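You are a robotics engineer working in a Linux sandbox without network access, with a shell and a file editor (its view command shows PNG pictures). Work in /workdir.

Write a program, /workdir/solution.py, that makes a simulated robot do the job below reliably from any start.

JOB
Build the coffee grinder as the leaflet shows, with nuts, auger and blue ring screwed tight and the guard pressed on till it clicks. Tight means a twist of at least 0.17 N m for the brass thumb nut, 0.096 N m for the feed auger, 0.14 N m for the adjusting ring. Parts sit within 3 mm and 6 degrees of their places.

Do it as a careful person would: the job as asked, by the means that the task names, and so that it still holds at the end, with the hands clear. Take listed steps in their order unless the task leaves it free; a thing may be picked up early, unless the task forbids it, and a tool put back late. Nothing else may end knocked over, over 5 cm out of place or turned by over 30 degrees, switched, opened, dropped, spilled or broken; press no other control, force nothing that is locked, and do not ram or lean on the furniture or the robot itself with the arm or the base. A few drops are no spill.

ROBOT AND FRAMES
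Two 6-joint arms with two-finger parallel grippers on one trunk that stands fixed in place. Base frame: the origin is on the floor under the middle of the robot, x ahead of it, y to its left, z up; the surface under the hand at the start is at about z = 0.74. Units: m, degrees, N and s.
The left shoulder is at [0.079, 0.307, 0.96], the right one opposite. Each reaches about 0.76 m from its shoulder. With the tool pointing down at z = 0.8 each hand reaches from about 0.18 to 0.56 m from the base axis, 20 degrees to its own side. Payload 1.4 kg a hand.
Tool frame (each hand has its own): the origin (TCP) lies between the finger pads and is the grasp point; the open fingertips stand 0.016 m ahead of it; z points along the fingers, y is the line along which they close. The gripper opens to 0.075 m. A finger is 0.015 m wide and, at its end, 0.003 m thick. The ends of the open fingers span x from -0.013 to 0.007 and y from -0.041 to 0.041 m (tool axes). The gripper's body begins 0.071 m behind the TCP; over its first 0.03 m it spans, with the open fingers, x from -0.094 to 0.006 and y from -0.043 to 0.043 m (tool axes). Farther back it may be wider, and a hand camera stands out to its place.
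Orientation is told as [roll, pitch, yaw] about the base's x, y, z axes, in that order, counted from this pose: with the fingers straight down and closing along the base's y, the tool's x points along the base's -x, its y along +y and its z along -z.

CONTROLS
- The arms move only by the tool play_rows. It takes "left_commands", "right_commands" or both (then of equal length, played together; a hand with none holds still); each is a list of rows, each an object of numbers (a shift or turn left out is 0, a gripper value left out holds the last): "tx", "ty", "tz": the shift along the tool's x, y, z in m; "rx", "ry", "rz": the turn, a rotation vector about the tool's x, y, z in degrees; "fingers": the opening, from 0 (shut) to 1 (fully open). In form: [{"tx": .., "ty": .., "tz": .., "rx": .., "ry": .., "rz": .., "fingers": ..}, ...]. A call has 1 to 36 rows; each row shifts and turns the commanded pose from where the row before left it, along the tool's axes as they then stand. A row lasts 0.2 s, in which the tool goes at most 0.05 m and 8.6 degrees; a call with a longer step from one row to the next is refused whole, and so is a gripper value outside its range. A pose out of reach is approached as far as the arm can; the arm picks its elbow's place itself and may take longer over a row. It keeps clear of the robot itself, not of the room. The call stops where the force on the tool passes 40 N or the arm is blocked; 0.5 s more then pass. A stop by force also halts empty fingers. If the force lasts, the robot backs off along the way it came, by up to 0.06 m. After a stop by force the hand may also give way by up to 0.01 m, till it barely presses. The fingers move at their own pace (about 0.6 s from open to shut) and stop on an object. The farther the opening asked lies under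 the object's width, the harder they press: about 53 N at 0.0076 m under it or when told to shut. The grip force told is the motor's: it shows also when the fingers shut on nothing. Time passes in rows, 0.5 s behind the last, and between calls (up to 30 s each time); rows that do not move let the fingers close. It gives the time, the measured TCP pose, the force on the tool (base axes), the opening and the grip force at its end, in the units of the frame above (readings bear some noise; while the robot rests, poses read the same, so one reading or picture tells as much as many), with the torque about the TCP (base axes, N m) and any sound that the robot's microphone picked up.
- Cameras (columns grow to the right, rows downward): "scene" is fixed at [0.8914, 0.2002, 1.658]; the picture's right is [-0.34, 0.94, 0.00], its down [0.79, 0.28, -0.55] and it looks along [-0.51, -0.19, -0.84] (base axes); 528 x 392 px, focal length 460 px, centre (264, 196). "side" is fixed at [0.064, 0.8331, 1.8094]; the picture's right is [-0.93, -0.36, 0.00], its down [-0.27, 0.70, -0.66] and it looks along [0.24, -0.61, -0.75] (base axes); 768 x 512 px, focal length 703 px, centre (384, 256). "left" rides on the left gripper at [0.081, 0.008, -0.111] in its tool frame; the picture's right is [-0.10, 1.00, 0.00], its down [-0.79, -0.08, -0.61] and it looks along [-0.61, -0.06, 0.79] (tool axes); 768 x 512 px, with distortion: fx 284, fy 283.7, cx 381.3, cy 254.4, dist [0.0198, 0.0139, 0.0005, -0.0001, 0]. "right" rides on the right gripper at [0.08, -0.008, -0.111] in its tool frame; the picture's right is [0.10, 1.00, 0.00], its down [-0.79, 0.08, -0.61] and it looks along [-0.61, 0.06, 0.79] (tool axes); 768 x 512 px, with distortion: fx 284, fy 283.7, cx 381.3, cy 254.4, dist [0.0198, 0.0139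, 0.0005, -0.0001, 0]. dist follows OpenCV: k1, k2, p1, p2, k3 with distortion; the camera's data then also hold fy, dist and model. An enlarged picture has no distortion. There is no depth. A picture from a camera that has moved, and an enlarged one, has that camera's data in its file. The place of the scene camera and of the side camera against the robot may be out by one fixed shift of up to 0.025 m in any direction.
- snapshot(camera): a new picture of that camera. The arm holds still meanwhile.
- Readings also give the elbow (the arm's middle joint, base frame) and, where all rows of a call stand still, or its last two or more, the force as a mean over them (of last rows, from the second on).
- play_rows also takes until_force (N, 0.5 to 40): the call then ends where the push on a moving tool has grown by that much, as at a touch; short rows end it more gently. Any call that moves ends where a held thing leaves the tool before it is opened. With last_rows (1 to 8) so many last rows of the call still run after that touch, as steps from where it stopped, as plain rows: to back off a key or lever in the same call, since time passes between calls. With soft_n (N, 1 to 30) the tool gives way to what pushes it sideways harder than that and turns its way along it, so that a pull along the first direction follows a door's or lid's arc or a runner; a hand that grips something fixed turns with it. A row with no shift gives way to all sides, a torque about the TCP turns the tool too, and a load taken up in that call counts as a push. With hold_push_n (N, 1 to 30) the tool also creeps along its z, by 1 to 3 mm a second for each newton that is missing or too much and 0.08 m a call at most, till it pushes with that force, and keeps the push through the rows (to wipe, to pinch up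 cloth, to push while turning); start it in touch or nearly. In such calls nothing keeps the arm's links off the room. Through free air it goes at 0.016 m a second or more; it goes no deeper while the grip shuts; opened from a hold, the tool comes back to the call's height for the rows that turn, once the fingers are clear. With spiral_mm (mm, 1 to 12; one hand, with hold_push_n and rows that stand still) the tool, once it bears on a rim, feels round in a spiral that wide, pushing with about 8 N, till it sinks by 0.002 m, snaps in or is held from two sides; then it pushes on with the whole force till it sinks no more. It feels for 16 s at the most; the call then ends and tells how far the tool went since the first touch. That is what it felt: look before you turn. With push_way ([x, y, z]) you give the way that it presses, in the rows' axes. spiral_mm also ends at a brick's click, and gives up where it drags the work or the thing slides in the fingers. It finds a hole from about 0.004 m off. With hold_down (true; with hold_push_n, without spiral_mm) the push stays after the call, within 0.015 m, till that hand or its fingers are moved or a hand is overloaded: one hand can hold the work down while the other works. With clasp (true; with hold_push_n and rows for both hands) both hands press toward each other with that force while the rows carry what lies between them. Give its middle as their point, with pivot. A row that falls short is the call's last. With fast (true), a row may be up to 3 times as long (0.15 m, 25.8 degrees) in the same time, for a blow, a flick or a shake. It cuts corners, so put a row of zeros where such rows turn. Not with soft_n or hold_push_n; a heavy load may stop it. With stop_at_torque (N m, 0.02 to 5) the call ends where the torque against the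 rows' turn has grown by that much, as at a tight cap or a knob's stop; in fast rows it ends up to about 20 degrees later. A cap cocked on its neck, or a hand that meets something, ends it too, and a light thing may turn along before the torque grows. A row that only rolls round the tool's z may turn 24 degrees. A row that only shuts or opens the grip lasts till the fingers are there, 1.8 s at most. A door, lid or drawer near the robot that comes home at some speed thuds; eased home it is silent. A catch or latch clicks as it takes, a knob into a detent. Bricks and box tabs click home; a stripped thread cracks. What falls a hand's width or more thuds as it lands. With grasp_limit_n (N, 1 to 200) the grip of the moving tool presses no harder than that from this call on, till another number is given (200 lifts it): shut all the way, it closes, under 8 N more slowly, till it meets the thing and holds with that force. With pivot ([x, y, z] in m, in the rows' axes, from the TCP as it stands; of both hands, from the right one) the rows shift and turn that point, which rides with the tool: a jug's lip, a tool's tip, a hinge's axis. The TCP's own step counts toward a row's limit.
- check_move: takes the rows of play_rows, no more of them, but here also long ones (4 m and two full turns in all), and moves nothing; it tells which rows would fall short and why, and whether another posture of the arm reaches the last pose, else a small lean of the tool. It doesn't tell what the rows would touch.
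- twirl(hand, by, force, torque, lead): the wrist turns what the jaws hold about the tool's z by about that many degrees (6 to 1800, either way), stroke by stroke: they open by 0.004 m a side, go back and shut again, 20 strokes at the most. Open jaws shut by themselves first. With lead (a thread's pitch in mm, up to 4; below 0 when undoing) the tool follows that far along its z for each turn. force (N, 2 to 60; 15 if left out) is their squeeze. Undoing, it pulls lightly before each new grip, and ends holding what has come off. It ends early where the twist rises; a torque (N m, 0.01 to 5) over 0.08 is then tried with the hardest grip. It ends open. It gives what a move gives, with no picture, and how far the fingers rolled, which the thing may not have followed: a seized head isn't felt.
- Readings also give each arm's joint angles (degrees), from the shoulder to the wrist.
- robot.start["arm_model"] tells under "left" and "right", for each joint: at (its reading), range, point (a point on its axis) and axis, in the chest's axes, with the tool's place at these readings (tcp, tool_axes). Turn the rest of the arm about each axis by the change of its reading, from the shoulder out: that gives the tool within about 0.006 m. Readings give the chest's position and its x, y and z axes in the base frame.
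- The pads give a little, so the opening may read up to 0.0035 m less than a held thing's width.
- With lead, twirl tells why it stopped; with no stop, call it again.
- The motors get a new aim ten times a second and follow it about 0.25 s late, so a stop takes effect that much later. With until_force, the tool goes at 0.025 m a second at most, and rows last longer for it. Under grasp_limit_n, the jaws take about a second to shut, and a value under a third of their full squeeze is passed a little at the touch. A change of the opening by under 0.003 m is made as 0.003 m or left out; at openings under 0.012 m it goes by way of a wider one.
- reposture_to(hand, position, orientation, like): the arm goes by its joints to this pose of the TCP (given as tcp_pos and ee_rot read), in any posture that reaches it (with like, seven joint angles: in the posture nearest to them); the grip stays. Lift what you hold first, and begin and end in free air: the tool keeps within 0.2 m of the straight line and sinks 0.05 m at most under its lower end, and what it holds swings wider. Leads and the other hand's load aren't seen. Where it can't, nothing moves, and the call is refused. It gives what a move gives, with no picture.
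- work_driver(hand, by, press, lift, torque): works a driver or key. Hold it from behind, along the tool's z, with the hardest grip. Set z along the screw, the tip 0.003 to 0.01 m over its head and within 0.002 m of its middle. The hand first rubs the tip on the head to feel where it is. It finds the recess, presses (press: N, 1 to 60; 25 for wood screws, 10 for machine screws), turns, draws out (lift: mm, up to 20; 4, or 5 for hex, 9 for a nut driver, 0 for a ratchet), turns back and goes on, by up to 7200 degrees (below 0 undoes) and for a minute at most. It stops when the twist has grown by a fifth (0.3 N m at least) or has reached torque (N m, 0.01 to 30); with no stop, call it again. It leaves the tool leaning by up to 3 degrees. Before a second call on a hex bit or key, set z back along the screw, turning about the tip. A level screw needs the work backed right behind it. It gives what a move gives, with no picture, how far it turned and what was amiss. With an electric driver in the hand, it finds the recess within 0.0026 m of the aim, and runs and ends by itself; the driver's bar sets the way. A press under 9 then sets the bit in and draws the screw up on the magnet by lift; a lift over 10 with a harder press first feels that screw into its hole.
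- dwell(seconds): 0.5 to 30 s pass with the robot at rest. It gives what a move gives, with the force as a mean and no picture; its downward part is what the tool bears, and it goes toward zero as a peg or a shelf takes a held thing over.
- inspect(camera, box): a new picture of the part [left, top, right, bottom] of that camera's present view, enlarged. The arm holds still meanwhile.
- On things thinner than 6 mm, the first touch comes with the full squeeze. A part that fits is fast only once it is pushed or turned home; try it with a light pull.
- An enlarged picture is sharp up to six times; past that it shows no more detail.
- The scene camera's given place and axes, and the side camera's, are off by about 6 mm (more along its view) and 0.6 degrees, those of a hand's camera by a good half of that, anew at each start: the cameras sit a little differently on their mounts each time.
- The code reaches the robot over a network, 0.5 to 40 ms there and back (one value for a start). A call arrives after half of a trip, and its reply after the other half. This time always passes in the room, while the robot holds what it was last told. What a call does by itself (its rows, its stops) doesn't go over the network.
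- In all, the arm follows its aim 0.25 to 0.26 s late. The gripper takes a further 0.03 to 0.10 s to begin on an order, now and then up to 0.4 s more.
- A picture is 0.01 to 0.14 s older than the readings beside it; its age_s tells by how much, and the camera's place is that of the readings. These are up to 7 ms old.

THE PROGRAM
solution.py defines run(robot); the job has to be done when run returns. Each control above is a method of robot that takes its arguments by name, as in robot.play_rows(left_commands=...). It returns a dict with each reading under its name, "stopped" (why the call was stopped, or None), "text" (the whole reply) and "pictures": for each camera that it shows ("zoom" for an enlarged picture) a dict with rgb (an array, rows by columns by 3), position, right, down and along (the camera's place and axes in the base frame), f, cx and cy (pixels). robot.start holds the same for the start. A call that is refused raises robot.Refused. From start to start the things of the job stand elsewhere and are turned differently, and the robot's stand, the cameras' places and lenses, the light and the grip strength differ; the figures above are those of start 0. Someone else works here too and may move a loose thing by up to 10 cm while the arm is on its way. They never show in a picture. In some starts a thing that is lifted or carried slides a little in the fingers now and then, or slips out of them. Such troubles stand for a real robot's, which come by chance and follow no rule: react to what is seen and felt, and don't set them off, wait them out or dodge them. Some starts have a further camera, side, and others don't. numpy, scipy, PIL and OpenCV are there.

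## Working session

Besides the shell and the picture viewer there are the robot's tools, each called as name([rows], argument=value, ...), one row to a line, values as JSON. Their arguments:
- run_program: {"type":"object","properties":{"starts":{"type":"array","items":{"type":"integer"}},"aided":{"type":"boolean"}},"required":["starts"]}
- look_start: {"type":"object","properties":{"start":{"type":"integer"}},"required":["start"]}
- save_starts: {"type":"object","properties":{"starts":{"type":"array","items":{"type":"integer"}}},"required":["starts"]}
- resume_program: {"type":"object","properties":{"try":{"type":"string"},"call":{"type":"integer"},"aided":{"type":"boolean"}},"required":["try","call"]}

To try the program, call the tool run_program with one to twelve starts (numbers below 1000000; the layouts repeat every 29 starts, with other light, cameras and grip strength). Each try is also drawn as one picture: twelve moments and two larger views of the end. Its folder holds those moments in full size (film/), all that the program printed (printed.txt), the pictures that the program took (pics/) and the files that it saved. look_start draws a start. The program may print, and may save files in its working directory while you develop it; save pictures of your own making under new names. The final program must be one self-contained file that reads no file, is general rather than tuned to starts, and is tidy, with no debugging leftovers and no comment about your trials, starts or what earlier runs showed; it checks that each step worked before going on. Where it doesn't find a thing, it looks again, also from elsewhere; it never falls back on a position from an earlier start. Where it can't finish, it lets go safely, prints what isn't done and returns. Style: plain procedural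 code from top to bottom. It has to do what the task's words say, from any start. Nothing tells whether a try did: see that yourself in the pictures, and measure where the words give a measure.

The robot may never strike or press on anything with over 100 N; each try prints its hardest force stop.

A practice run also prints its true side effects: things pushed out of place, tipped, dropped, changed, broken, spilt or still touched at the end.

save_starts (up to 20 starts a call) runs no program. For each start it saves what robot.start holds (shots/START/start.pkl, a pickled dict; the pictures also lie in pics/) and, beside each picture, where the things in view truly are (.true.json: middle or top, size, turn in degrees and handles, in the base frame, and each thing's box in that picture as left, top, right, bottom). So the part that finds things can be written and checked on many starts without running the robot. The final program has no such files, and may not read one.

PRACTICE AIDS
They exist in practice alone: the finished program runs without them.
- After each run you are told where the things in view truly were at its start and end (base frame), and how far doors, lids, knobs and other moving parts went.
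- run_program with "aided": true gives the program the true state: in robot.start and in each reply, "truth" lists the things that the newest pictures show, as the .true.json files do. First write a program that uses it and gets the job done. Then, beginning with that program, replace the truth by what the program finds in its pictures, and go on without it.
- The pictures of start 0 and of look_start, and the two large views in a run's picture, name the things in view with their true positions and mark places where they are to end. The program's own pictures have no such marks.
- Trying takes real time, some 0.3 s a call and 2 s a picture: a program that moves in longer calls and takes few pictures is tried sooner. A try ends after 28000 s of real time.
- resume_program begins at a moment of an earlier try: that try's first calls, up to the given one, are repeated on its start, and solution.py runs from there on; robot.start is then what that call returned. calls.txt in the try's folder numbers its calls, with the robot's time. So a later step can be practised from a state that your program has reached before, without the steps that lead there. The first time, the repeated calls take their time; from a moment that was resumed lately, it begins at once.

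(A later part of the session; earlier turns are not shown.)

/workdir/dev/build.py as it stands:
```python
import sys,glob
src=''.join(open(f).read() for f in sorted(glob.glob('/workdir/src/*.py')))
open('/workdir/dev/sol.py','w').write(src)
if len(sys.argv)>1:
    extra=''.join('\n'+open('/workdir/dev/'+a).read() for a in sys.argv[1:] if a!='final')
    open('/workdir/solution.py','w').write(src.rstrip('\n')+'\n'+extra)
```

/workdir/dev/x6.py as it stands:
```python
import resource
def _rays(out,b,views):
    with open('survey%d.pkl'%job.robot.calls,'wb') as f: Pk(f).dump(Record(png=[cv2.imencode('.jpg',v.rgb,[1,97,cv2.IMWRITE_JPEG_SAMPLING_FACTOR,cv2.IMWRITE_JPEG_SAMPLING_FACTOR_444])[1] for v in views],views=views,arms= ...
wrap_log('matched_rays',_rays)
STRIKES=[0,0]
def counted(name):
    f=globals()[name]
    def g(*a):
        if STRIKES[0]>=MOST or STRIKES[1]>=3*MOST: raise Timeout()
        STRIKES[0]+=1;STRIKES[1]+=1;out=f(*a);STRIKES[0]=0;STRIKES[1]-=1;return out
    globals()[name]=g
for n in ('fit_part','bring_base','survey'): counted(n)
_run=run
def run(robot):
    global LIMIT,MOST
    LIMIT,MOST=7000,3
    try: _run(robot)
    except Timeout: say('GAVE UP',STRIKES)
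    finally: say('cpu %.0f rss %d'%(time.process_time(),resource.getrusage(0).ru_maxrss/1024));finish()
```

```bash
cd /workdir; wc -l src/*; python3 dev/build.py devkit.py x6.py; wc -l solution.py; grep -c w5 runs/030_start131/log.txt runs/030_start147/log.txt; ls runs | tail -30
```

```text
    52 src/00_head.py
    92 src/10_geom.py
   117 src/20_arm.py
   133 src/25_move.py
    53 src/30_cam.py
   168 src/32_solid.py
   106 src/34_fit.py
   101 src/36_parts.py
    97 src/40_calib.py
   358 src/42_find.py
   294 src/50_plan.py
   231 src/60_look.py
   324 src/70_work.py
   183 src/80_job.py
  2309 total
2487 solution.py
runs/030_start147/log.txt:3
028_start88
028_start90
028_start91
028_start95
028_start97
028_start99
029_start100
029_start121
029_start127
029_start131
029_start133
029_start134
029_start136
029_start139
029_start142
029_start143
029_start144
029_start95
030_start145
030_start146
030_start147
030_start148
030_start151
030_start152
030_start154
030_start158
030_start161
030_start167
030_start169
030_start170grep: runs/030_start131/log.txt: No such file or directory
```

run_program(starts=[148,169,178,179,182,184,186,188,189,193,195,202])

```text
start 148: the program ran to its end; ended at 1893 s after 1191 calls; force stops 0; side effects: none; picture: runs/031_start148/film.png
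truly, at the start (base frame, m): grinder base middle [0.51, -0.004, 0.779], turned -134.0 degrees; drive gear middle [0.371, 0.196, 0.757], turned 48.0 degrees; grinding chamber middle [0.593, 0.246, 0.772], turned -93.0 degrees; felt washer middle [0.499, 0.191, 0.757], turned -93.0 degrees; paddle wheel middle [0.493, 0.271, 0.759], turned -93.0 degrees; cone burr middle [0.389, 0.318, 0.757], turned 24.0 degrees; short spring middle [0.335, -0.414, 0.745], turned -64.0 degrees; short spring middle [0.516, -0.393, 0.755], turned 143.0 degrees; short spring middle [0.337, -0.172, 0.745], turned -90.0 degrees; burr carrier middle [0.586, -0.2, 0.759], turned -90.0 degrees; ring burr middle [0.503, 0.366, 0.76], turned -93.0 degrees; hopper gasket middle [0.486, -0.285, 0.753], turned 114.0 degrees; brass thumb nut middle [0.417, -0.276, 0.755], turned -134.0 degrees; brass thumb nut middle [0.619, -0.399, 0.755], turned -82.0 degrees; feed auger middle [0.599, 0.395, 0.759], turned 23.0 degrees; adjusting ring middle [0.466, -0.195, 0.756], turned -90.0 degrees
truly, at the end (base frame, m): grinder base middle [0.384, 0.026, 0.779], turned -113.0 degrees; drive gear middle [0.385, 0.025, 0.767], turned 37.0 degrees; grinding chamber middle [0.38, 0.027, 0.792], turned -112.0 degrees; felt washer middle [0.384, 0.026, 0.778], turned -116.0 degrees; paddle wheel middle [0.384, 0.026, 0.785], turned -128.0 degrees; cone burr middle [0.384, 0.025, 0.798], turned -14.0 degrees; short spring middle [0.353, 0.002, 0.801], turned 160.0 degrees; short spring middle [0.419, 0.011, 0.801], turned -158.0 degrees; short spring middle [0.38, 0.063, 0.801], turned 18.0 degrees; burr carrier middle [0.382, 0.035, 0.806], turned 8.0 degrees; ring burr middle [0.383, 0.025, 0.81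], turned -134.0 degrees; hopper gasket middle [0.383, 0.025, 0.83], turned 157.0 degrees; brass thumb nut middle [0.358, -0.037, 0.779], turned -115.0 degrees; brass thumb nut middle [0.411, 0.088, 0.779], turned 175.0 degrees; feed auger middle [0.384, 0.026, 0.818], turned -22.0 degrees; adjusting ring middle [0.383, 0.025, 0.822], turned -60.0 degrees
356 SEARCH brass thumb nut finger guard [ 610 -286  760] t0 r0.63; burr carrier [ 602 -185  760] t0 r0.57;
651 SEARCH cone burr cone burr [401 327 757] t0 r0.68; finger guard [ 611 -286  759] t0 r0.71;
The grinder is built.
1191 cpu 220 rss 269

start 169: the program ran to its end; ended at 1561 s after 979 calls; force stops 0; side effects: none; picture: runs/031_start169/film.png
truly, at the start (base frame, m): grinder base middle [0.519, 0.005, 0.779], turned 65.0 degrees; drive gear middle [0.342, 0.355, 0.757], turned 165.0 degrees; grinding chamber middle [0.522, 0.24, 0.772], turned -90.0 degrees; felt washer middle [0.431, 0.18, 0.757], turned -90.0 degrees; paddle wheel middle [0.421, 0.26, 0.759], turned -90.0 degrees; cone burr middle [0.284, 0.277, 0.753], turned -55.0 degrees; short spring middle [0.315, -0.145, 0.755], turned -85.0 degrees; short spring middle [0.551, -0.37, 0.755], turned -159.0 degrees; short spring middle [0.557, -0.259, 0.755], turned 19.0 degrees; burr carrier middle [0.538, -0.183, 0.759], turned -46.0 degrees; ring burr middle [0.431, 0.339, 0.76], turned -86.0 degrees; hopper gasket middle [0.416, -0.29, 0.753], turned -90.0 degrees; brass thumb nut middle [0.391, -0.349, 0.755], turned -97.0 degrees; brass thumb nut middle [0.309, -0.325, 0.755], turned -104.0 degrees; feed auger middle [0.563, 0.347, 0.759], turned -179.0 degrees; adjusting ring middle [0.416, -0.195, 0.756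], turned -90.0 degrees
truly, at the end (base frame, m): grinder base middle [0.403, -0.004, 0.779], turned 39.0 degrees; drive gear middle [0.403, -0.005, 0.767], turned 111.0 degrees; grinding chamber middle [0.406, -0.009, 0.792], turned 39.0 degrees; felt washer middle [0.403, -0.004, 0.778], turned -84.0 degrees; paddle wheel middle [0.404, -0.004, 0.785], turned -122.0 degrees; cone burr middle [0.403, -0.005, 0.798], turned -98.0 degrees; short spring middle [0.379, 0.025, 0.801], turned -96.0 degrees; short spring middle [0.441, 0.001, 0.801], turned -129.0 degrees; short spring middle [0.389, -0.041, 0.801], turned 63.0 degrees; burr carrier middle [0.412, -0.003, 0.806], turned -81.0 degrees; ring burr middle [0.402, -0.005, 0.81], turned -127.0 degrees; hopper gasket middle [0.402, -0.005, 0.83], turned -47.0 degrees; brass thumb nut middle [0.35, -0.047, 0.779], turned -63.0 degrees; brass thumb nut middle [0.456, 0.038, 0.779], turned -32.0 degrees; feed auger middle [0.403, -0.004, 0.818], turned 133.0 degrees; adjusting ring middle [0.402, -0.005, 0.822], turned -68.0 degrees
862 FAILED the fingers are caught beside the adjusting ring @ screw<fit_part
Trying again: the fingers are caught beside the adjusting ring
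The grinder is built.
979 cpu 206 rss 280

start 178: the program ran to its end; ended at 1645 s after 1055 calls; force stops 0; side effects: none; picture: runs/031_start178/film.png
truly, at the start (base frame, m): grinder base middle [0.5, 0.062, 0.779], turned -5.0 degrees; drive gear middle [0.371, 0.343, 0.757], turned 109.0 degrees; grinding chamber middle [0.586, 0.291, 0.772], turned -91.0 degrees; felt washer middle [0.494, 0.232, 0.757], turned -91.0 degrees; paddle wheel middle [0.486, 0.313, 0.759], turned -91.0 degrees; cone burr middle [0.57, 0.432, 0.757], turned 44.0 degrees; short spring middle [0.336, -0.104, 0.747], turned -20.0 degrees; short spring middle [0.334, -0.313, 0.745], turned 112.0 degrees; short spring middle [0.388, -0.272, 0.755], turned 123.0 degrees; burr carrier middle [0.586, -0.15, 0.759], turned -90.0 degrees; ring burr middle [0.493, 0.408, 0.76], turned -91.0 degrees; hopper gasket middle [0.486, -0.236, 0.753], turned 84.0 degrees; brass thumb nut middle [0.36, -0.348, 0.755], turned 114.0 degrees; brass thumb nut middle [0.389, -0.139, 0.755], turned 110.0 degrees; feed auger middle [0.434, 0.444, 0.759], turned -177.0 degrees; adjusting ring middle [0.48, -0.113, 0.756], turned 103.0 degrees
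truly, at the end (base frame, m): grinder base middle [0.409, 0.051, 0.779], turned -6.0 degrees; drive gear middle [0.409, 0.051, 0.767], turned 57.0 degrees; grinding chamber middle [0.407, 0.047, 0.792], turned -6.0 degrees; paddle wheel middle [0.408, 0.052, 0.785], turned -130.0 degrees; cone burr middle [0.408, 0.051, 0.798], turned -6.0 degrees; short spring middle [0.411, 0.089, 0.801], turned -48.0 degrees; short spring middle [0.438, 0.029, 0.801], turned 170.0 degrees; short spring middle [0.373, 0.036, 0.801], turned 159.0 degrees; burr carrier middle [0.408, 0.061, 0.806], turned -6.0 degrees; ring burr middle [0.408, 0.05, 0.81], turned -142.0 degrees; hopper gasket middle [0.407, 0.051, 0.83], turned 122.0 degrees; brass thumb nut middle [0.341, 0.058, 0.779], turned 149.0 degrees; brass thumb nut middle [0.476, 0.044, 0.779], turned 107.0 degrees; feed auger middle [0.409, 0.051, 0.818], turned 124.0 degrees; adjusting ring middle [0.407, 0.051, 0.822], turned 125.0 degrees; finger guard middle [0.407, 0.051, 0.842], turned -50.0 degrees
The grinder is built.
1055 cpu 195 rss 257

start 179: the program ran to its end; ended at 1564 s after 1032 calls; force stops 0; side effects: none; picture: runs/031_start179/film.png
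truly, at the start (base frame, m): grinder base middle [0.483, 0.006, 0.779], turned -101.0 degrees; drive gear middle [0.595, 0.375, 0.757], turned -155.0 degrees; grinding chamber middle [0.574, 0.237, 0.772], turned -93.0 degrees; felt washer middle [0.48, 0.182, 0.757], turned -93.0 degrees; paddle wheel middle [0.474, 0.263, 0.759], turned -93.0 degrees; cone burr middle [0.351, 0.215, 0.757], turned -122.0 degrees; short spring middle [0.366, -0.399, 0.755], turned 164.0 degrees; short spring middle [0.615, -0.197, 0.755], turned -12.0 degrees; short spring middle [0.347, -0.168, 0.755], turned 141.0 degrees; burr carrier middle [0.55, -0.192, 0.759], turned -6.0 degrees; ring burr middle [0.45, 0.376, 0.76], turned 25.0 degrees; hopper gasket middle [0.456, -0.278, 0.753], turned -87.0 degrees; brass thumb nut middle [0.371, -0.25, 0.755], turned -78.0 degrees; brass thumb nut middle [0.437, -0.377, 0.755], turned -55.0 degrees; feed auger middle [0.393, 0.412, 0.759], turned 178.0 degrees; adjusting ring middle [0.452, -0.183, 0.756], turned -87.0 degrees
truly, at the end (base frame, m): grinder base middle [0.398, 0.008, 0.779], turned -98.0 degrees; drive gear middle [0.398, 0.008, 0.767], turned 154.0 degrees; grinding chamber middle [0.395, 0.008, 0.792], turned -98.0 degrees; felt washer middle [0.398, 0.008, 0.778], turned -121.0 degrees; paddle wheel middle [0.398, 0.008, 0.785], turned -127.0 degrees; cone burr middle [0.398, 0.008, 0.798], turned -135.0 degrees; short spring middle [0.376, -0.022, 0.801], turned -134.0 degrees; short spring middle [0.385, 0.043, 0.801], turned 21.0 degrees; short spring middle [0.437, 0.003, 0.801], turned 144.0 degrees; burr carrier middle [0.395, 0.017, 0.806], turned 22.0 degrees; ring burr middle [0.399, 0.008, 0.81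], turned -25.0 degrees; hopper gasket middle [0.399, 0.008, 0.83], turned -46.0 degrees; brass thumb nut middle [0.389, -0.059, 0.779], turned -75.0 degrees; brass thumb nut middle [0.407, 0.075, 0.779], turned -15.0 degrees; feed auger middle [0.398, 0.008, 0.818], turned 122.0 degrees; adjusting ring middle [0.399, 0.008, 0.822], turned -62.0 degrees
The grinder is built.
1032 cpu 191 rss 269

start 182: the program ran to its end; ended at 3086 s after 2019 calls; force stops 0; side effects: none; picture: runs/031_start182/film.png
truly, at the start (base frame, m): grinder base middle [0.452, 0.056, 0.779], turned -1.0 degrees; drive gear middle [0.364, 0.177, 0.756], turned -175.0 degrees; grinding chamber middle [0.532, 0.285, 0.772], turned -89.0 degrees; felt washer middle [0.442, 0.224, 0.757], turned -89.0 degrees; paddle wheel middle [0.431, 0.304, 0.759], turned -89.0 degrees; cone burr middle [0.36, 0.449, 0.757], turned 177.0 degrees; short spring middle [0.343, -0.272, 0.755], turned 88.0 degrees; short spring middle [0.291, -0.235, 0.755], turned -77.0 degrees; burr carrier middle [0.541, -0.158, 0.759], turned -101.0 degrees; ring burr middle [0.404, 0.368, 0.76], turned 5.0 degrees; hopper gasket middle [0.406, -0.223, 0.753], turned -101.0 degrees; brass thumb nut middle [0.398, -0.341, 0.755], turned -140.0 degrees; brass thumb nut middle [0.287, -0.096, 0.747], turned -31.0 degrees; feed auger middle [0.291, 0.24, 0.749], turned -100.0 degrees; adjusting ring middle [0.439, -0.124, 0.756], turned -23.0 degrees; finger guard middle [0.498, -0.272, 0.76], turned -101.0 degrees
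truly, at the end (base frame, m): grinder base middle [0.452, 0.056, 0.779], turned -1.0 degrees; drive gear middle [0.452, 0.056, 0.767], turned -145.0 degrees; grinding chamber middle [0.452, 0.05, 0.792], turned -1.0 degrees; felt washer middle [0.452, 0.056, 0.778], turned -104.0 degrees; paddle wheel middle [0.452, 0.056, 0.785], turned -123.0 degrees; cone burr middle [0.452, 0.055, 0.798], turned 112.0 degrees; short spring middle [0.484, 0.035, 0.801], turned -123.0 degrees; short spring middle [0.418, 0.037, 0.801], turned 118.0 degrees; burr carrier middle [0.46, 0.05, 0.806], turned -122.0 degrees; ring burr middle [0.452, 0.054, 0.81], turned -9.0 degrees; hopper gasket middle [0.454, 0.057, 0.832], turned -74.0 degrees; brass thumb nut middle [0.384, 0.057, 0.779], turned -114.0 degrees; brass thumb nut middle [0.52, 0.055, 0.779], turned -25.0 degrees; feed auger middle [0.452, 0.056, 0.818], turned -119.0 degrees; adjusting ring middle [0.452, 0.055, 0.822], turned -10.0 degrees; finger guard middle [0.498, -0.27, 0.76], turned -102.0 degrees
634 SEARCH feed auger finger guard [ 499 -272  760] t0 r0.77; burr carrier [ 531 -157  758] t0 r0.64;
807 FAILED the feed auger doesn't go onto its place @ enter<put_on<fit_part
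Trying again: the feed auger doesn't go onto its place
993 FAILED the feed auger doesn't go onto its place @ enter<put_on<fit_part
Trying again: the feed auger doesn't go onto its place
1471 FAILED the hopper gasket isn't on its place @ confirm<put_on<fit_part
Trying again: the hopper gasket isn't on its place
1519 SEARCH hopper gasket finger guard [ 498 -272  761] t0 r0.71;
1561 SEARCH hopper gasket finger guard [ 498 -272  759] t0 r0.70;
1603 SEARCH hopper gasket hopper gasket [476  23 754] t0 r-0.09; finger guard [ 498 -272  760] t0 r0.75;
1650 SEARCH hopper gasket finger guard [ 499 -271  759] t0 r0.73; hopper gasket [506  75 757] t0 r-0.07;
1697 SEARCH hopper gasket hopper gasket [681 158 745] t0 r-0.01; finger guard [ 499 -271  759] t0 r0.70;
1743 SEARCH hopper gasket finger guard [ 498 -272  761] t0 r0.71; hopper gasket [693 166 745] t0 r-0.02;
1743 FAILED the hopper gasket isn't found @ locate<fetch<fit_part
Trying again: the hopper gasket isn't found
1789 SEARCH hopper gasket hopper gasket [686 175 746] t0 r-0.12; finger guard [ 499 -272  760] t0 r0.73;
1835 SEARCH hopper gasket finger guard [ 499 -272  760] t0 r0.76; hopper gasket [738 181 744] t0 r-0.12;
1881 SEARCH hopper gasket hopper gasket [731 117 744] t0 r-0.11; finger guard [ 499 -271  759] t0 r0.71;
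1927 SEARCH hopper gasket finger guard [ 498 -272  760] t0 r0.74; hopper gasket [776 130 743] t0 r-0.08;
1973 SEARCH hopper gasket hopper gasket [775 129 744] t0 r-0.26; finger guard [ 498 -272  760] t0 r0.71;
2019 SEARCH hopper gasket finger guard [ 498 -272  761] t0 r0.69; hopper gasket [783 112 745] t0 r-0.10;
2019 FAILED the hopper gasket isn't found @ locate<fetch<fit_part
Trying again: the hopper gasket isn't found
2019 GAVE UP [3, 5]
2019 cpu 392 rss 290

start 184: the program ran to its end; ended at 1914 s after 1255 calls; force stops 0; side effects: none; picture: runs/031_start184/film.png
truly, at the start (base frame, m): grinder base middle [0.619, -0.02, 0.779], turned 173.0 degrees; drive gear middle [0.414, 0.129, 0.757], turned -163.0 degrees; grinding chamber middle [0.632, 0.227, 0.772], turned -90.0 degrees; felt washer middle [0.541, 0.167, 0.757], turned -90.0 degrees; paddle wheel middle [0.531, 0.247, 0.759], turned -90.0 degrees; cone burr middle [0.45, 0.226, 0.757], turned -70.0 degrees; short spring middle [0.673, -0.377, 0.755], turned -57.0 degrees; short spring middle [0.436, -0.27, 0.755], turned 130.0 degrees; short spring middle [0.385, -0.322, 0.747], turned -101.0 degrees; burr carrier middle [0.622, -0.226, 0.759], turned -81.0 degrees; ring burr middle [0.528, 0.324, 0.76], turned 171.0 degrees; hopper gasket middle [0.528, -0.285, 0.753], turned -89.0 degrees; brass thumb nut middle [0.401, -0.374, 0.75], turned -106.0 degrees; brass thumb nut middle [0.417, -0.179, 0.755], turned -63.0 degrees; feed auger middle [0.426, 0.284, 0.759], turned -175.0 degrees; adjusting ring middle [0.527, -0.19, 0.756], turned -89.0 degrees
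truly, at the end (base frame, m): grinder base middle [0.447, -0.011, 0.779], turned -177.0 degrees; grinding chamber middle [0.448, -0.006, 0.792], turned -177.0 degrees; felt washer middle [0.448, -0.011, 0.778], turned -109.0 degrees; paddle wheel middle [0.448, -0.011, 0.785], turned -121.0 degrees; cone burr middle [0.447, -0.01, 0.798], turned -99.0 degrees; short spring middle [0.414, 0.007, 0.801], turned -16.0 degrees; short spring middle [0.45, -0.049, 0.801], turned 157.0 degrees; short spring middle [0.48, 0.011, 0.801], turned -59.0 degrees; burr carrier middle [0.456, -0.005, 0.806], turned -58.0 degrees; ring burr middle [0.448, -0.01, 0.81], turned 129.0 degrees; hopper gasket middle [0.448, -0.011, 0.83], turned -56.0 degrees; brass thumb nut middle [0.379, -0.014, 0.779], turned 175.0 degrees; brass thumb nut middle [0.515, -0.008, 0.779], turned -122.0 degrees; feed auger middle [0.447, -0.011, 0.818], turned 151.0 degrees; adjusting ring middle [0.448, -0.011, 0.822], turned -65.0 degrees; finger guard middle [0.448, -0.011, 0.842], turned -57.0 degrees
176 FAILED the right arm stopped: stopped in row 6 (right hand): the held thing left the tool; the commanded po @ send<follow<travel<descend_to<put_on<fit_part
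Trying again: the right arm stopped: stopped in row 6 (right hand): the held thing left the tool; the commanded pose is now the measured one
227 SEARCH brass thumb nut finger guard [ 648 -301  759] t0 r0.64; burr carrier [ 629 -215  759] t0 r0.62;
1023 FAILED the right arm stopped: stopped in row 5 (right hand): the held thing left the tool; the commanded po @ send<follow<travel<descend_to<put_on<fit_part
Trying again: the right arm stopped: stopped in row 5 (right hand): the held thing left the tool; the commanded pose is now the measured one
1074 SEARCH adjusting ring adjusting ring [ 547 -139  754] t0 r0.58; finger guard [ 647 -301  761] t0 r0.67;
The grinder is built.
1255 cpu 213 rss 289

start 186: the program ran to its end; ended at 2000 s after 1384 calls; force stops 0; side effects: none; picture: runs/031_start186/film.png
truly, at the start (base frame, m): grinder base middle [0.612, -0.039, 0.779], turned -16.0 degrees; drive gear middle [0.442, 0.134, 0.757], turned 83.0 degrees; grinding chamber middle [0.671, 0.19, 0.772], turned -90.0 degrees; felt washer middle [0.581, 0.13, 0.757], turned -90.0 degrees; paddle wheel middle [0.571, 0.21, 0.759], turned -90.0 degrees; cone burr middle [0.458, 0.251, 0.757], turned 152.0 degrees; short spring middle [0.501, -0.254, 0.755], turned 106.0 degrees; short spring middle [0.51, -0.389, 0.755], turned -137.0 degrees; short spring middle [0.535, -0.439, 0.755], turned 141.0 degrees; burr carrier middle [0.653, -0.259, 0.759], turned -11.0 degrees; ring burr middle [0.576, 0.305, 0.76], turned -90.0 degrees; hopper gasket middle [0.559, -0.33, 0.753], turned -91.0 degrees; brass thumb nut middle [0.432, -0.188, 0.75], turned -167.0 degrees; brass thumb nut middle [0.439, -0.379, 0.755], turned 123.0 degrees; feed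 auger middle [0.645, 0.328, 0.759], turned 117.0 degrees; adjusting ring middle [0.551, -0.198, 0.756], turned 70.0 degrees
truly, at the end (base frame, m): grinder base middle [0.5, -0.059, 0.779], turned -27.0 degrees; drive gear middle [0.5, -0.059, 0.767], turned 35.0 degrees; grinding chamber middle [0.497, -0.064, 0.792], turned -27.0 degrees; felt washer middle [0.5, -0.06, 0.778], turned -111.0 degrees; paddle wheel middle [0.499, -0.059, 0.785], turned -121.0 degrees; cone burr middle [0.5, -0.06, 0.798], turned 140.0 degrees; short spring middle [0.516, -0.025, 0.801], turned 129.0 degrees; short spring middle [0.461, -0.062, 0.801], turned -87.0 degrees; short spring middle [0.52, -0.093, 0.801], turned 176.0 degrees; burr carrier middle [0.503, -0.051, 0.806], turned -27.0 degrees; ring burr middle [0.499, -0.06, 0.81], turned -130.0 degrees; hopper gasket middle [0.499, -0.06, 0.83], turned -57.0 degrees; brass thumb nut middle [0.439, -0.029, 0.779], turned 74.0 degrees; brass thumb nut middle [0.56, -0.09, 0.779], turned 132.0 degrees; feed auger middle [0.5, -0.059, 0.818], turned 70.0 degrees; adjusting ring middle [0.499, -0.06, 0.822], turned 78.0 degrees
The grinder is built.
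1384 cpu 213 rss 258

start 188: the program ran to its end; ended at 1724 s after 1077 calls; force stops 0; side effects: none; picture: runs/031_start188/film.png
truly, at the start (base frame, m): grinder base middle [0.52, 0.092, 0.779], turned 173.0 degrees; drive gear middle [0.396, 0.342, 0.757], turned -77.0 degrees; grinding chamber middle [0.572, 0.34, 0.772], turned -90.0 degrees; felt washer middle [0.481, 0.28, 0.757], turned -90.0 degrees; paddle wheel middle [0.471, 0.36, 0.759], turned -90.0 degrees; cone burr middle [0.339, 0.231, 0.753], turned -85.0 degrees; short spring middle [0.612, -0.073, 0.755], turned 127.0 degrees; short spring middle [0.347, -0.15, 0.755], turned 51.0 degrees; short spring middle [0.423, -0.285, 0.755], turned 45.0 degrees; burr carrier middle [0.57, -0.136, 0.759], turned -170.0 degrees; ring burr middle [0.415, 0.445, 0.76], turned -105.0 degrees; hopper gasket middle [0.456, -0.178, 0.753], turned -3.0 degrees; brass thumb nut middle [0.402, -0.245, 0.755], turned -137.0 degrees; brass thumb nut middle [0.381, -0.054, 0.755], turned 125.0 degrees; feed auger middle [0.544, 0.526, 0.749], turned 179.0 degrees; adjusting ring middle [0.454, -0.101, 0.756], turned -92.0 degrees
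truly, at the end (base frame, m): grinder base middle [0.413, 0.105, 0.779], turned -169.0 degrees; drive gear middle [0.412, 0.105, 0.767], turned -113.0 degrees; grinding chamber middle [0.411, 0.109, 0.792], turned -169.0 degrees; felt washer middle [0.412, 0.105, 0.778], turned -114.0 degrees; paddle wheel middle [0.412, 0.106, 0.785], turned -122.0 degrees; cone burr middle [0.412, 0.105, 0.798], turned -159.0 degrees; short spring middle [0.441, 0.13, 0.801], turned -173.0 degrees; short spring middle [0.42, 0.068, 0.801], turned 79.0 degrees; short spring middle [0.376, 0.118, 0.801], turned 91.0 degrees; burr carrier middle [0.413, 0.096, 0.806], turned -169.0 degrees; ring burr middle [0.412, 0.105, 0.81], turned -158.0 degrees; hopper gasket middle [0.411, 0.105, 0.83], turned 44.0 degrees; brass thumb nut middle [0.479, 0.118, 0.779], turned -104.0 degrees; brass thumb nut middle [0.346, 0.092, 0.779], turned 92.0 degrees; feed auger middle [0.413, 0.105, 0.818], turned 178.0 degrees; adjusting ring middle [0.411, 0.105, 0.822], turned -75.0 degrees
576 FAILED the left arm stopped: stopped in row 5 (left hand): the held thing left the tool; the commanded pose @ send<follow<travel<descend_to<set_down<stage<fetch<fit_part
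Trying again: the left arm stopped: stopped in row 5 (left hand): the held thing left the tool; the commanded pose is now the measured one
The grinder is built.
1077 cpu 190 rss 249

start 189: the program ran to its end; ended at 1773 s after 1128 calls; force stops 0; side effects: none; picture: runs/031_start189/film.png
truly, at the start (base frame, m): grinder base middle [0.556, 0.096, 0.779], turned -96.0 degrees; drive gear middle [0.458, 0.255, 0.757], turned 63.0 degrees; grinding chamber middle [0.649, 0.31, 0.772], turned 59.0 degrees; felt washer middle [0.531, 0.28, 0.757], turned -90.0 degrees; paddle wheel middle [0.521, 0.36, 0.759], turned -90.0 degrees; cone burr middle [0.384, 0.506, 0.753], turned -28.0 degrees; short spring middle [0.399, -0.067, 0.755], turned -16.0 degrees; short spring middle [0.517, -0.043, 0.755], turned 33.0 degrees; short spring middle [0.407, -0.096, 0.755], turned -172.0 degrees; burr carrier middle [0.62, -0.087, 0.759], turned -167.0 degrees; ring burr middle [0.514, 0.469, 0.76], turned -35.0 degrees; hopper gasket middle [0.516, -0.19, 0.753], turned -90.0 degrees; brass thumb nut middle [0.641, -0.17, 0.755], turned 140.0 degrees; brass thumb nut middle [0.418, -0.233, 0.756], turned 104.0 degrees; feed auger middle [0.468, 0.327, 0.759], turned -10.0 degrees; adjusting ring middle [0.512, -0.112, 0.756], turned -152.0 degrees
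truly, at the end (base frame, m): grinder base middle [0.442, 0.104, 0.779], turned -98.0 degrees; drive gear middle [0.442, 0.104, 0.767], turned 37.0 degrees; grinding chamber middle [0.437, 0.104, 0.792], turned -98.0 degrees; felt washer middle [0.442, 0.103, 0.778], turned -107.0 degrees; paddle wheel middle [0.442, 0.104, 0.785], turned -124.0 degrees; cone burr middle [0.442, 0.104, 0.798], turned -47.0 degrees; short spring middle [0.427, 0.139, 0.801], turned 6.0 degrees; short spring middle [0.48, 0.097, 0.801], turned 64.0 degrees; short spring middle [0.418, 0.073, 0.801], turned -151.0 degrees; burr carrier middle [0.451, 0.102, 0.806], turned -99.0 degrees; ring burr middle [0.441, 0.104, 0.81], turned -84.0 degrees; hopper gasket middle [0.442, 0.103, 0.83], turned -24.0 degrees; brass thumb nut middle [0.452, 0.171, 0.779], turned 167.0 degrees; brass thumb nut middle [0.432, 0.037, 0.779], turned 108.0 degrees; feed auger middle [0.442, 0.104, 0.818], turned -41.0 degrees; adjusting ring middle [0.442, 0.103, 0.822], turned -129.0 degrees
996 FAILED the hopper gasket isn't under the hand @ take<fetch<fit_part
Trying again: the hopper gasket isn't under the hand
The grinder is built.
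1128 cpu 192 rss 271

start 193: the program ran to its end; ended at 1726 s after 1125 calls; force stops 0; side effects: none; picture: runs/031_start193/film.png
truly, at the start (base frame, m): grinder base middle [0.499, 0.118, 0.779], turned -13.0 degrees; drive gear middle [0.376, 0.502, 0.757], turned -107.0 degrees; grinding chamber middle [0.572, 0.34, 0.772], turned -90.0 degrees; felt washer middle [0.481, 0.28, 0.757], turned -90.0 degrees; paddle wheel middle [0.471, 0.36, 0.759], turned -90.0 degrees; cone burr middle [0.465, 0.248, 0.757], turned 138.0 degrees; short spring middle [0.34, -0.05, 0.747], turned -24.0 degrees; short spring middle [0.62, -0.289, 0.755], turned 158.0 degrees; short spring middle [0.414, -0.026, 0.745], turned 178.0 degrees; burr carrier middle [0.586, -0.1, 0.759], turned -90.0 degrees; ring burr middle [0.584, 0.464, 0.76], turned -44.0 degrees; hopper gasket middle [0.466, -0.19, 0.753], turned -90.0 degrees; brass thumb nut middle [0.35, -0.103, 0.755], turned 33.0 degrees; brass thumb nut middle [0.453, -0.305, 0.755], turned -113.0 degrees; feed auger middle [0.535, 0.521, 0.751], turned 1.0 degrees; adjusting ring middle [0.465, -0.072, 0.756], turned -87.0 degrees
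truly, at the end (base frame, m): grinder base middle [0.408, 0.097, 0.779], turned -11.0 degrees; drive gear middle [0.408, 0.098, 0.767], turned -176.0 degrees; grinding chamber middle [0.406, 0.093, 0.792], turned -11.0 degrees; felt washer middle [0.407, 0.098, 0.778], turned -118.0 degrees; paddle wheel middle [0.408, 0.097, 0.785], turned -137.0 degrees; cone burr middle [0.407, 0.098, 0.798], turned 63.0 degrees; short spring middle [0.414, 0.135, 0.801], turned -11.0 degrees; short spring middle [0.371, 0.085, 0.801], turned -161.0 degrees; short spring middle [0.435, 0.072, 0.801], turned 175.0 degrees; burr carrier middle [0.408, 0.107, 0.806], turned -11.0 degrees; ring burr middle [0.406, 0.098, 0.81], turned -92.0 degrees; hopper gasket middle [0.406, 0.098, 0.83], turned -44.0 degrees; brass thumb nut middle [0.475, 0.085, 0.779], turned 36.0 degrees; brass thumb nut middle [0.341, 0.11, 0.779], turned -82.0 degrees; feed auger middle [0.408, 0.097, 0.818], turned -102.0 degrees; adjusting ring middle [0.406, 0.098, 0.822], turned -79.0 degrees
The grinder is built.
1125 cpu 212 rss 257

start 195: the program ran to its end; ended at 1682 s after 1087 calls; force stops 0; side effects: none; picture: runs/031_start195/film.png
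truly, at the start (base frame, m): grinder base middle [0.546, 0.041, 0.779], turned 2.0 degrees; drive gear middle [0.397, 0.231, 0.757], turned -133.0 degrees; grinding chamber middle [0.645, 0.266, 0.772], turned -61.0 degrees; felt washer middle [0.531, 0.23, 0.757], turned -90.0 degrees; paddle wheel middle [0.521, 0.31, 0.759], turned -90.0 degrees; cone burr middle [0.494, 0.181, 0.754], turned 95.0 degrees; short spring middle [0.416, -0.339, 0.755], turned -180.0 degrees; short spring middle [0.456, -0.137, 0.755], turned -80.0 degrees; short spring middle [0.417, -0.096, 0.755], turned -129.0 degrees; burr carrier middle [0.636, -0.15, 0.759], turned -90.0 degrees; ring burr middle [0.6, 0.426, 0.76], turned 95.0 degrees; hopper gasket middle [0.516, -0.24, 0.753], turned -90.0 degrees; brass thumb nut middle [0.388, -0.249, 0.751], turned -28.0 degrees; brass thumb nut middle [0.524, -0.373, 0.752], turned 7.0 degrees; feed auger middle [0.382, 0.433, 0.749], turned -87.0 degrees; adjusting ring middle [0.512, -0.164, 0.756], turned -1.0 degrees
truly, at the end (base frame, m): grinder base middle [0.44, 0.056, 0.779], turned 7.0 degrees; drive gear middle [0.44, 0.056, 0.767], turned -148.0 degrees; grinding chamber middle [0.44, 0.052, 0.792], turned 7.0 degrees; felt washer middle [0.44, 0.056, 0.778], turned -121.0 degrees; paddle wheel middle [0.44, 0.056, 0.785], turned -123.0 degrees; cone burr middle [0.44, 0.056, 0.798], turned 148.0 degrees; short spring middle [0.475, 0.042, 0.801], turned -136.0 degrees; short spring middle [0.409, 0.033, 0.801], turned -53.0 degrees; short spring middle [0.434, 0.093, 0.801], turned -109.0 degrees; burr carrier middle [0.438, 0.065, 0.806], turned 7.0 degrees; ring burr middle [0.439, 0.056, 0.81], turned 51.0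 degrees; hopper gasket middle [0.439, 0.055, 0.83], turned -72.0 degrees; brass thumb nut middle [0.373, 0.047, 0.779], turned 41.0 degrees; brass thumb nut middle [0.508, 0.064, 0.779], turned 148.0 degrees; feed auger middle [0.44, 0.056, 0.818], turned -63.0 degrees; adjusting ring middle [0.439, 0.056, 0.822], turned 24.0 degrees
The grinder is built.
1087 cpu 190 rss 261

start 202: the program ran to its end; ended at 502 s after 301 calls; force stops 0; side effects: none; picture: runs/031_start202/film.png
truly, at the start (base frame, m): grinder base middle [0.494, 0.11, 0.779], turned -99.0 degrees; drive gear middle [0.351, 0.269, 0.757], turned -30.0 degrees; grinding chamber middle [0.521, 0.34, 0.772], turned -90.0 degrees; felt washer middle [0.431, 0.28, 0.757], turned -90.0 degrees; paddle wheel middle [0.421, 0.36, 0.759], turned -90.0 degrees; cone burr middle [0.341, 0.39, 0.764], turned -90.0 degrees; short spring middle [0.475, -0.322, 0.747], turned -139.0 degrees; short spring middle [0.355, -0.135, 0.755], turned 15.0 degrees; short spring middle [0.371, -0.308, 0.755], turned 73.0 degrees; burr carrier middle [0.521, -0.062, 0.759], turned -168.0 degrees; ring burr middle [0.493, 0.474, 0.76], turned 13.0 degrees; hopper gasket middle [0.416, -0.19, 0.753], turned -90.0 degrees; brass thumb nut middle [0.298, -0.033, 0.751], turned 61.0 degrees; brass thumb nut middle [0.563, -0.303, 0.755], turned -81.0 degrees; feed auger middle [0.304, 0.533, 0.749], turned -171.0 degrees; adjusting ring middle [0.416, -0.049, 0.756], turned 26.0 degrees
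truly, at the end (base frame, m): grinder base middle [0.408, 0.101, 0.779], turned -94.0 degrees; drive gear middle [0.422, 0.132, 0.778], turned -53.0 degrees; grinding chamber middle [0.522, 0.34, 0.772], turned -90.0 degrees; felt washer middle [0.431, 0.28, 0.757], turned -90.0 degrees; paddle wheel middle [0.421, 0.36, 0.759], turned -90.0 degrees; cone burr middle [0.341, 0.39, 0.764], turned -90.0 degrees; short spring middle [0.475, -0.322, 0.747], turned -139.0 degrees; short spring middle [0.355, -0.135, 0.755], turned 15.0 degrees; short spring middle [0.371, -0.308, 0.755], turned 73.0 degrees; burr carrier middle [0.521, -0.062, 0.759], turned -168.0 degrees; ring burr middle [0.493, 0.474, 0.76], turned 13.0 degrees; hopper gasket middle [0.416, -0.19, 0.753], turned -90.0 degrees; brass thumb nut middle [0.298, -0.033, 0.751], turned 61.0 degrees; brass thumb nut middle [0.563, -0.303, 0.755], turned -81.0 degrees; feed auger middle [0.304, 0.533, 0.749], turned -171.0 degrees; adjusting ring middle [0.349, 0.464, 0.756], turned 110.0 degrees
110 FAILED the left arm stopped: stopped in row 10 (left hand): the held thing left the tool; the commanded pos @ send<follow<travel<descend_to<put_on<fit_part
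Trying again: the left arm stopped: stopped in row 10 (left hand): the held thing left the tool; the commanded pose is now the measured one
162 SEARCH drive gear grinding chamber [521 342 771] t0 r0.62; finger guard [ 514 -215  760] t0 r0.61;
209 SEARCH drive gear drive gear [ 454 -337  754] t14 r0.16; grinding chamber [521 342 771] t0 r0.62;
255 SEARCH drive gear grinding chamber [521 342 772] t0 r0.63; finger guard [ 514 -216  759] t0 r0.62;
301 SEARCH drive gear drive gear [823 -20 756] t15 r0.19; grinding chamber [521 342 771] t0 r0.61;
301 FAILED the right hand finds no place to look from @ viewpoint<views_round<study<locate<fetch<fit_part
Trying again: the right hand finds no place to look from
301 FAILED the right hand finds no place to look from @ viewpoint<views_round<study<locate<fetch<fit_part
Trying again: the right hand finds no place to look from
301 GAVE UP [3, 3]
301 cpu 96 rss 249
```

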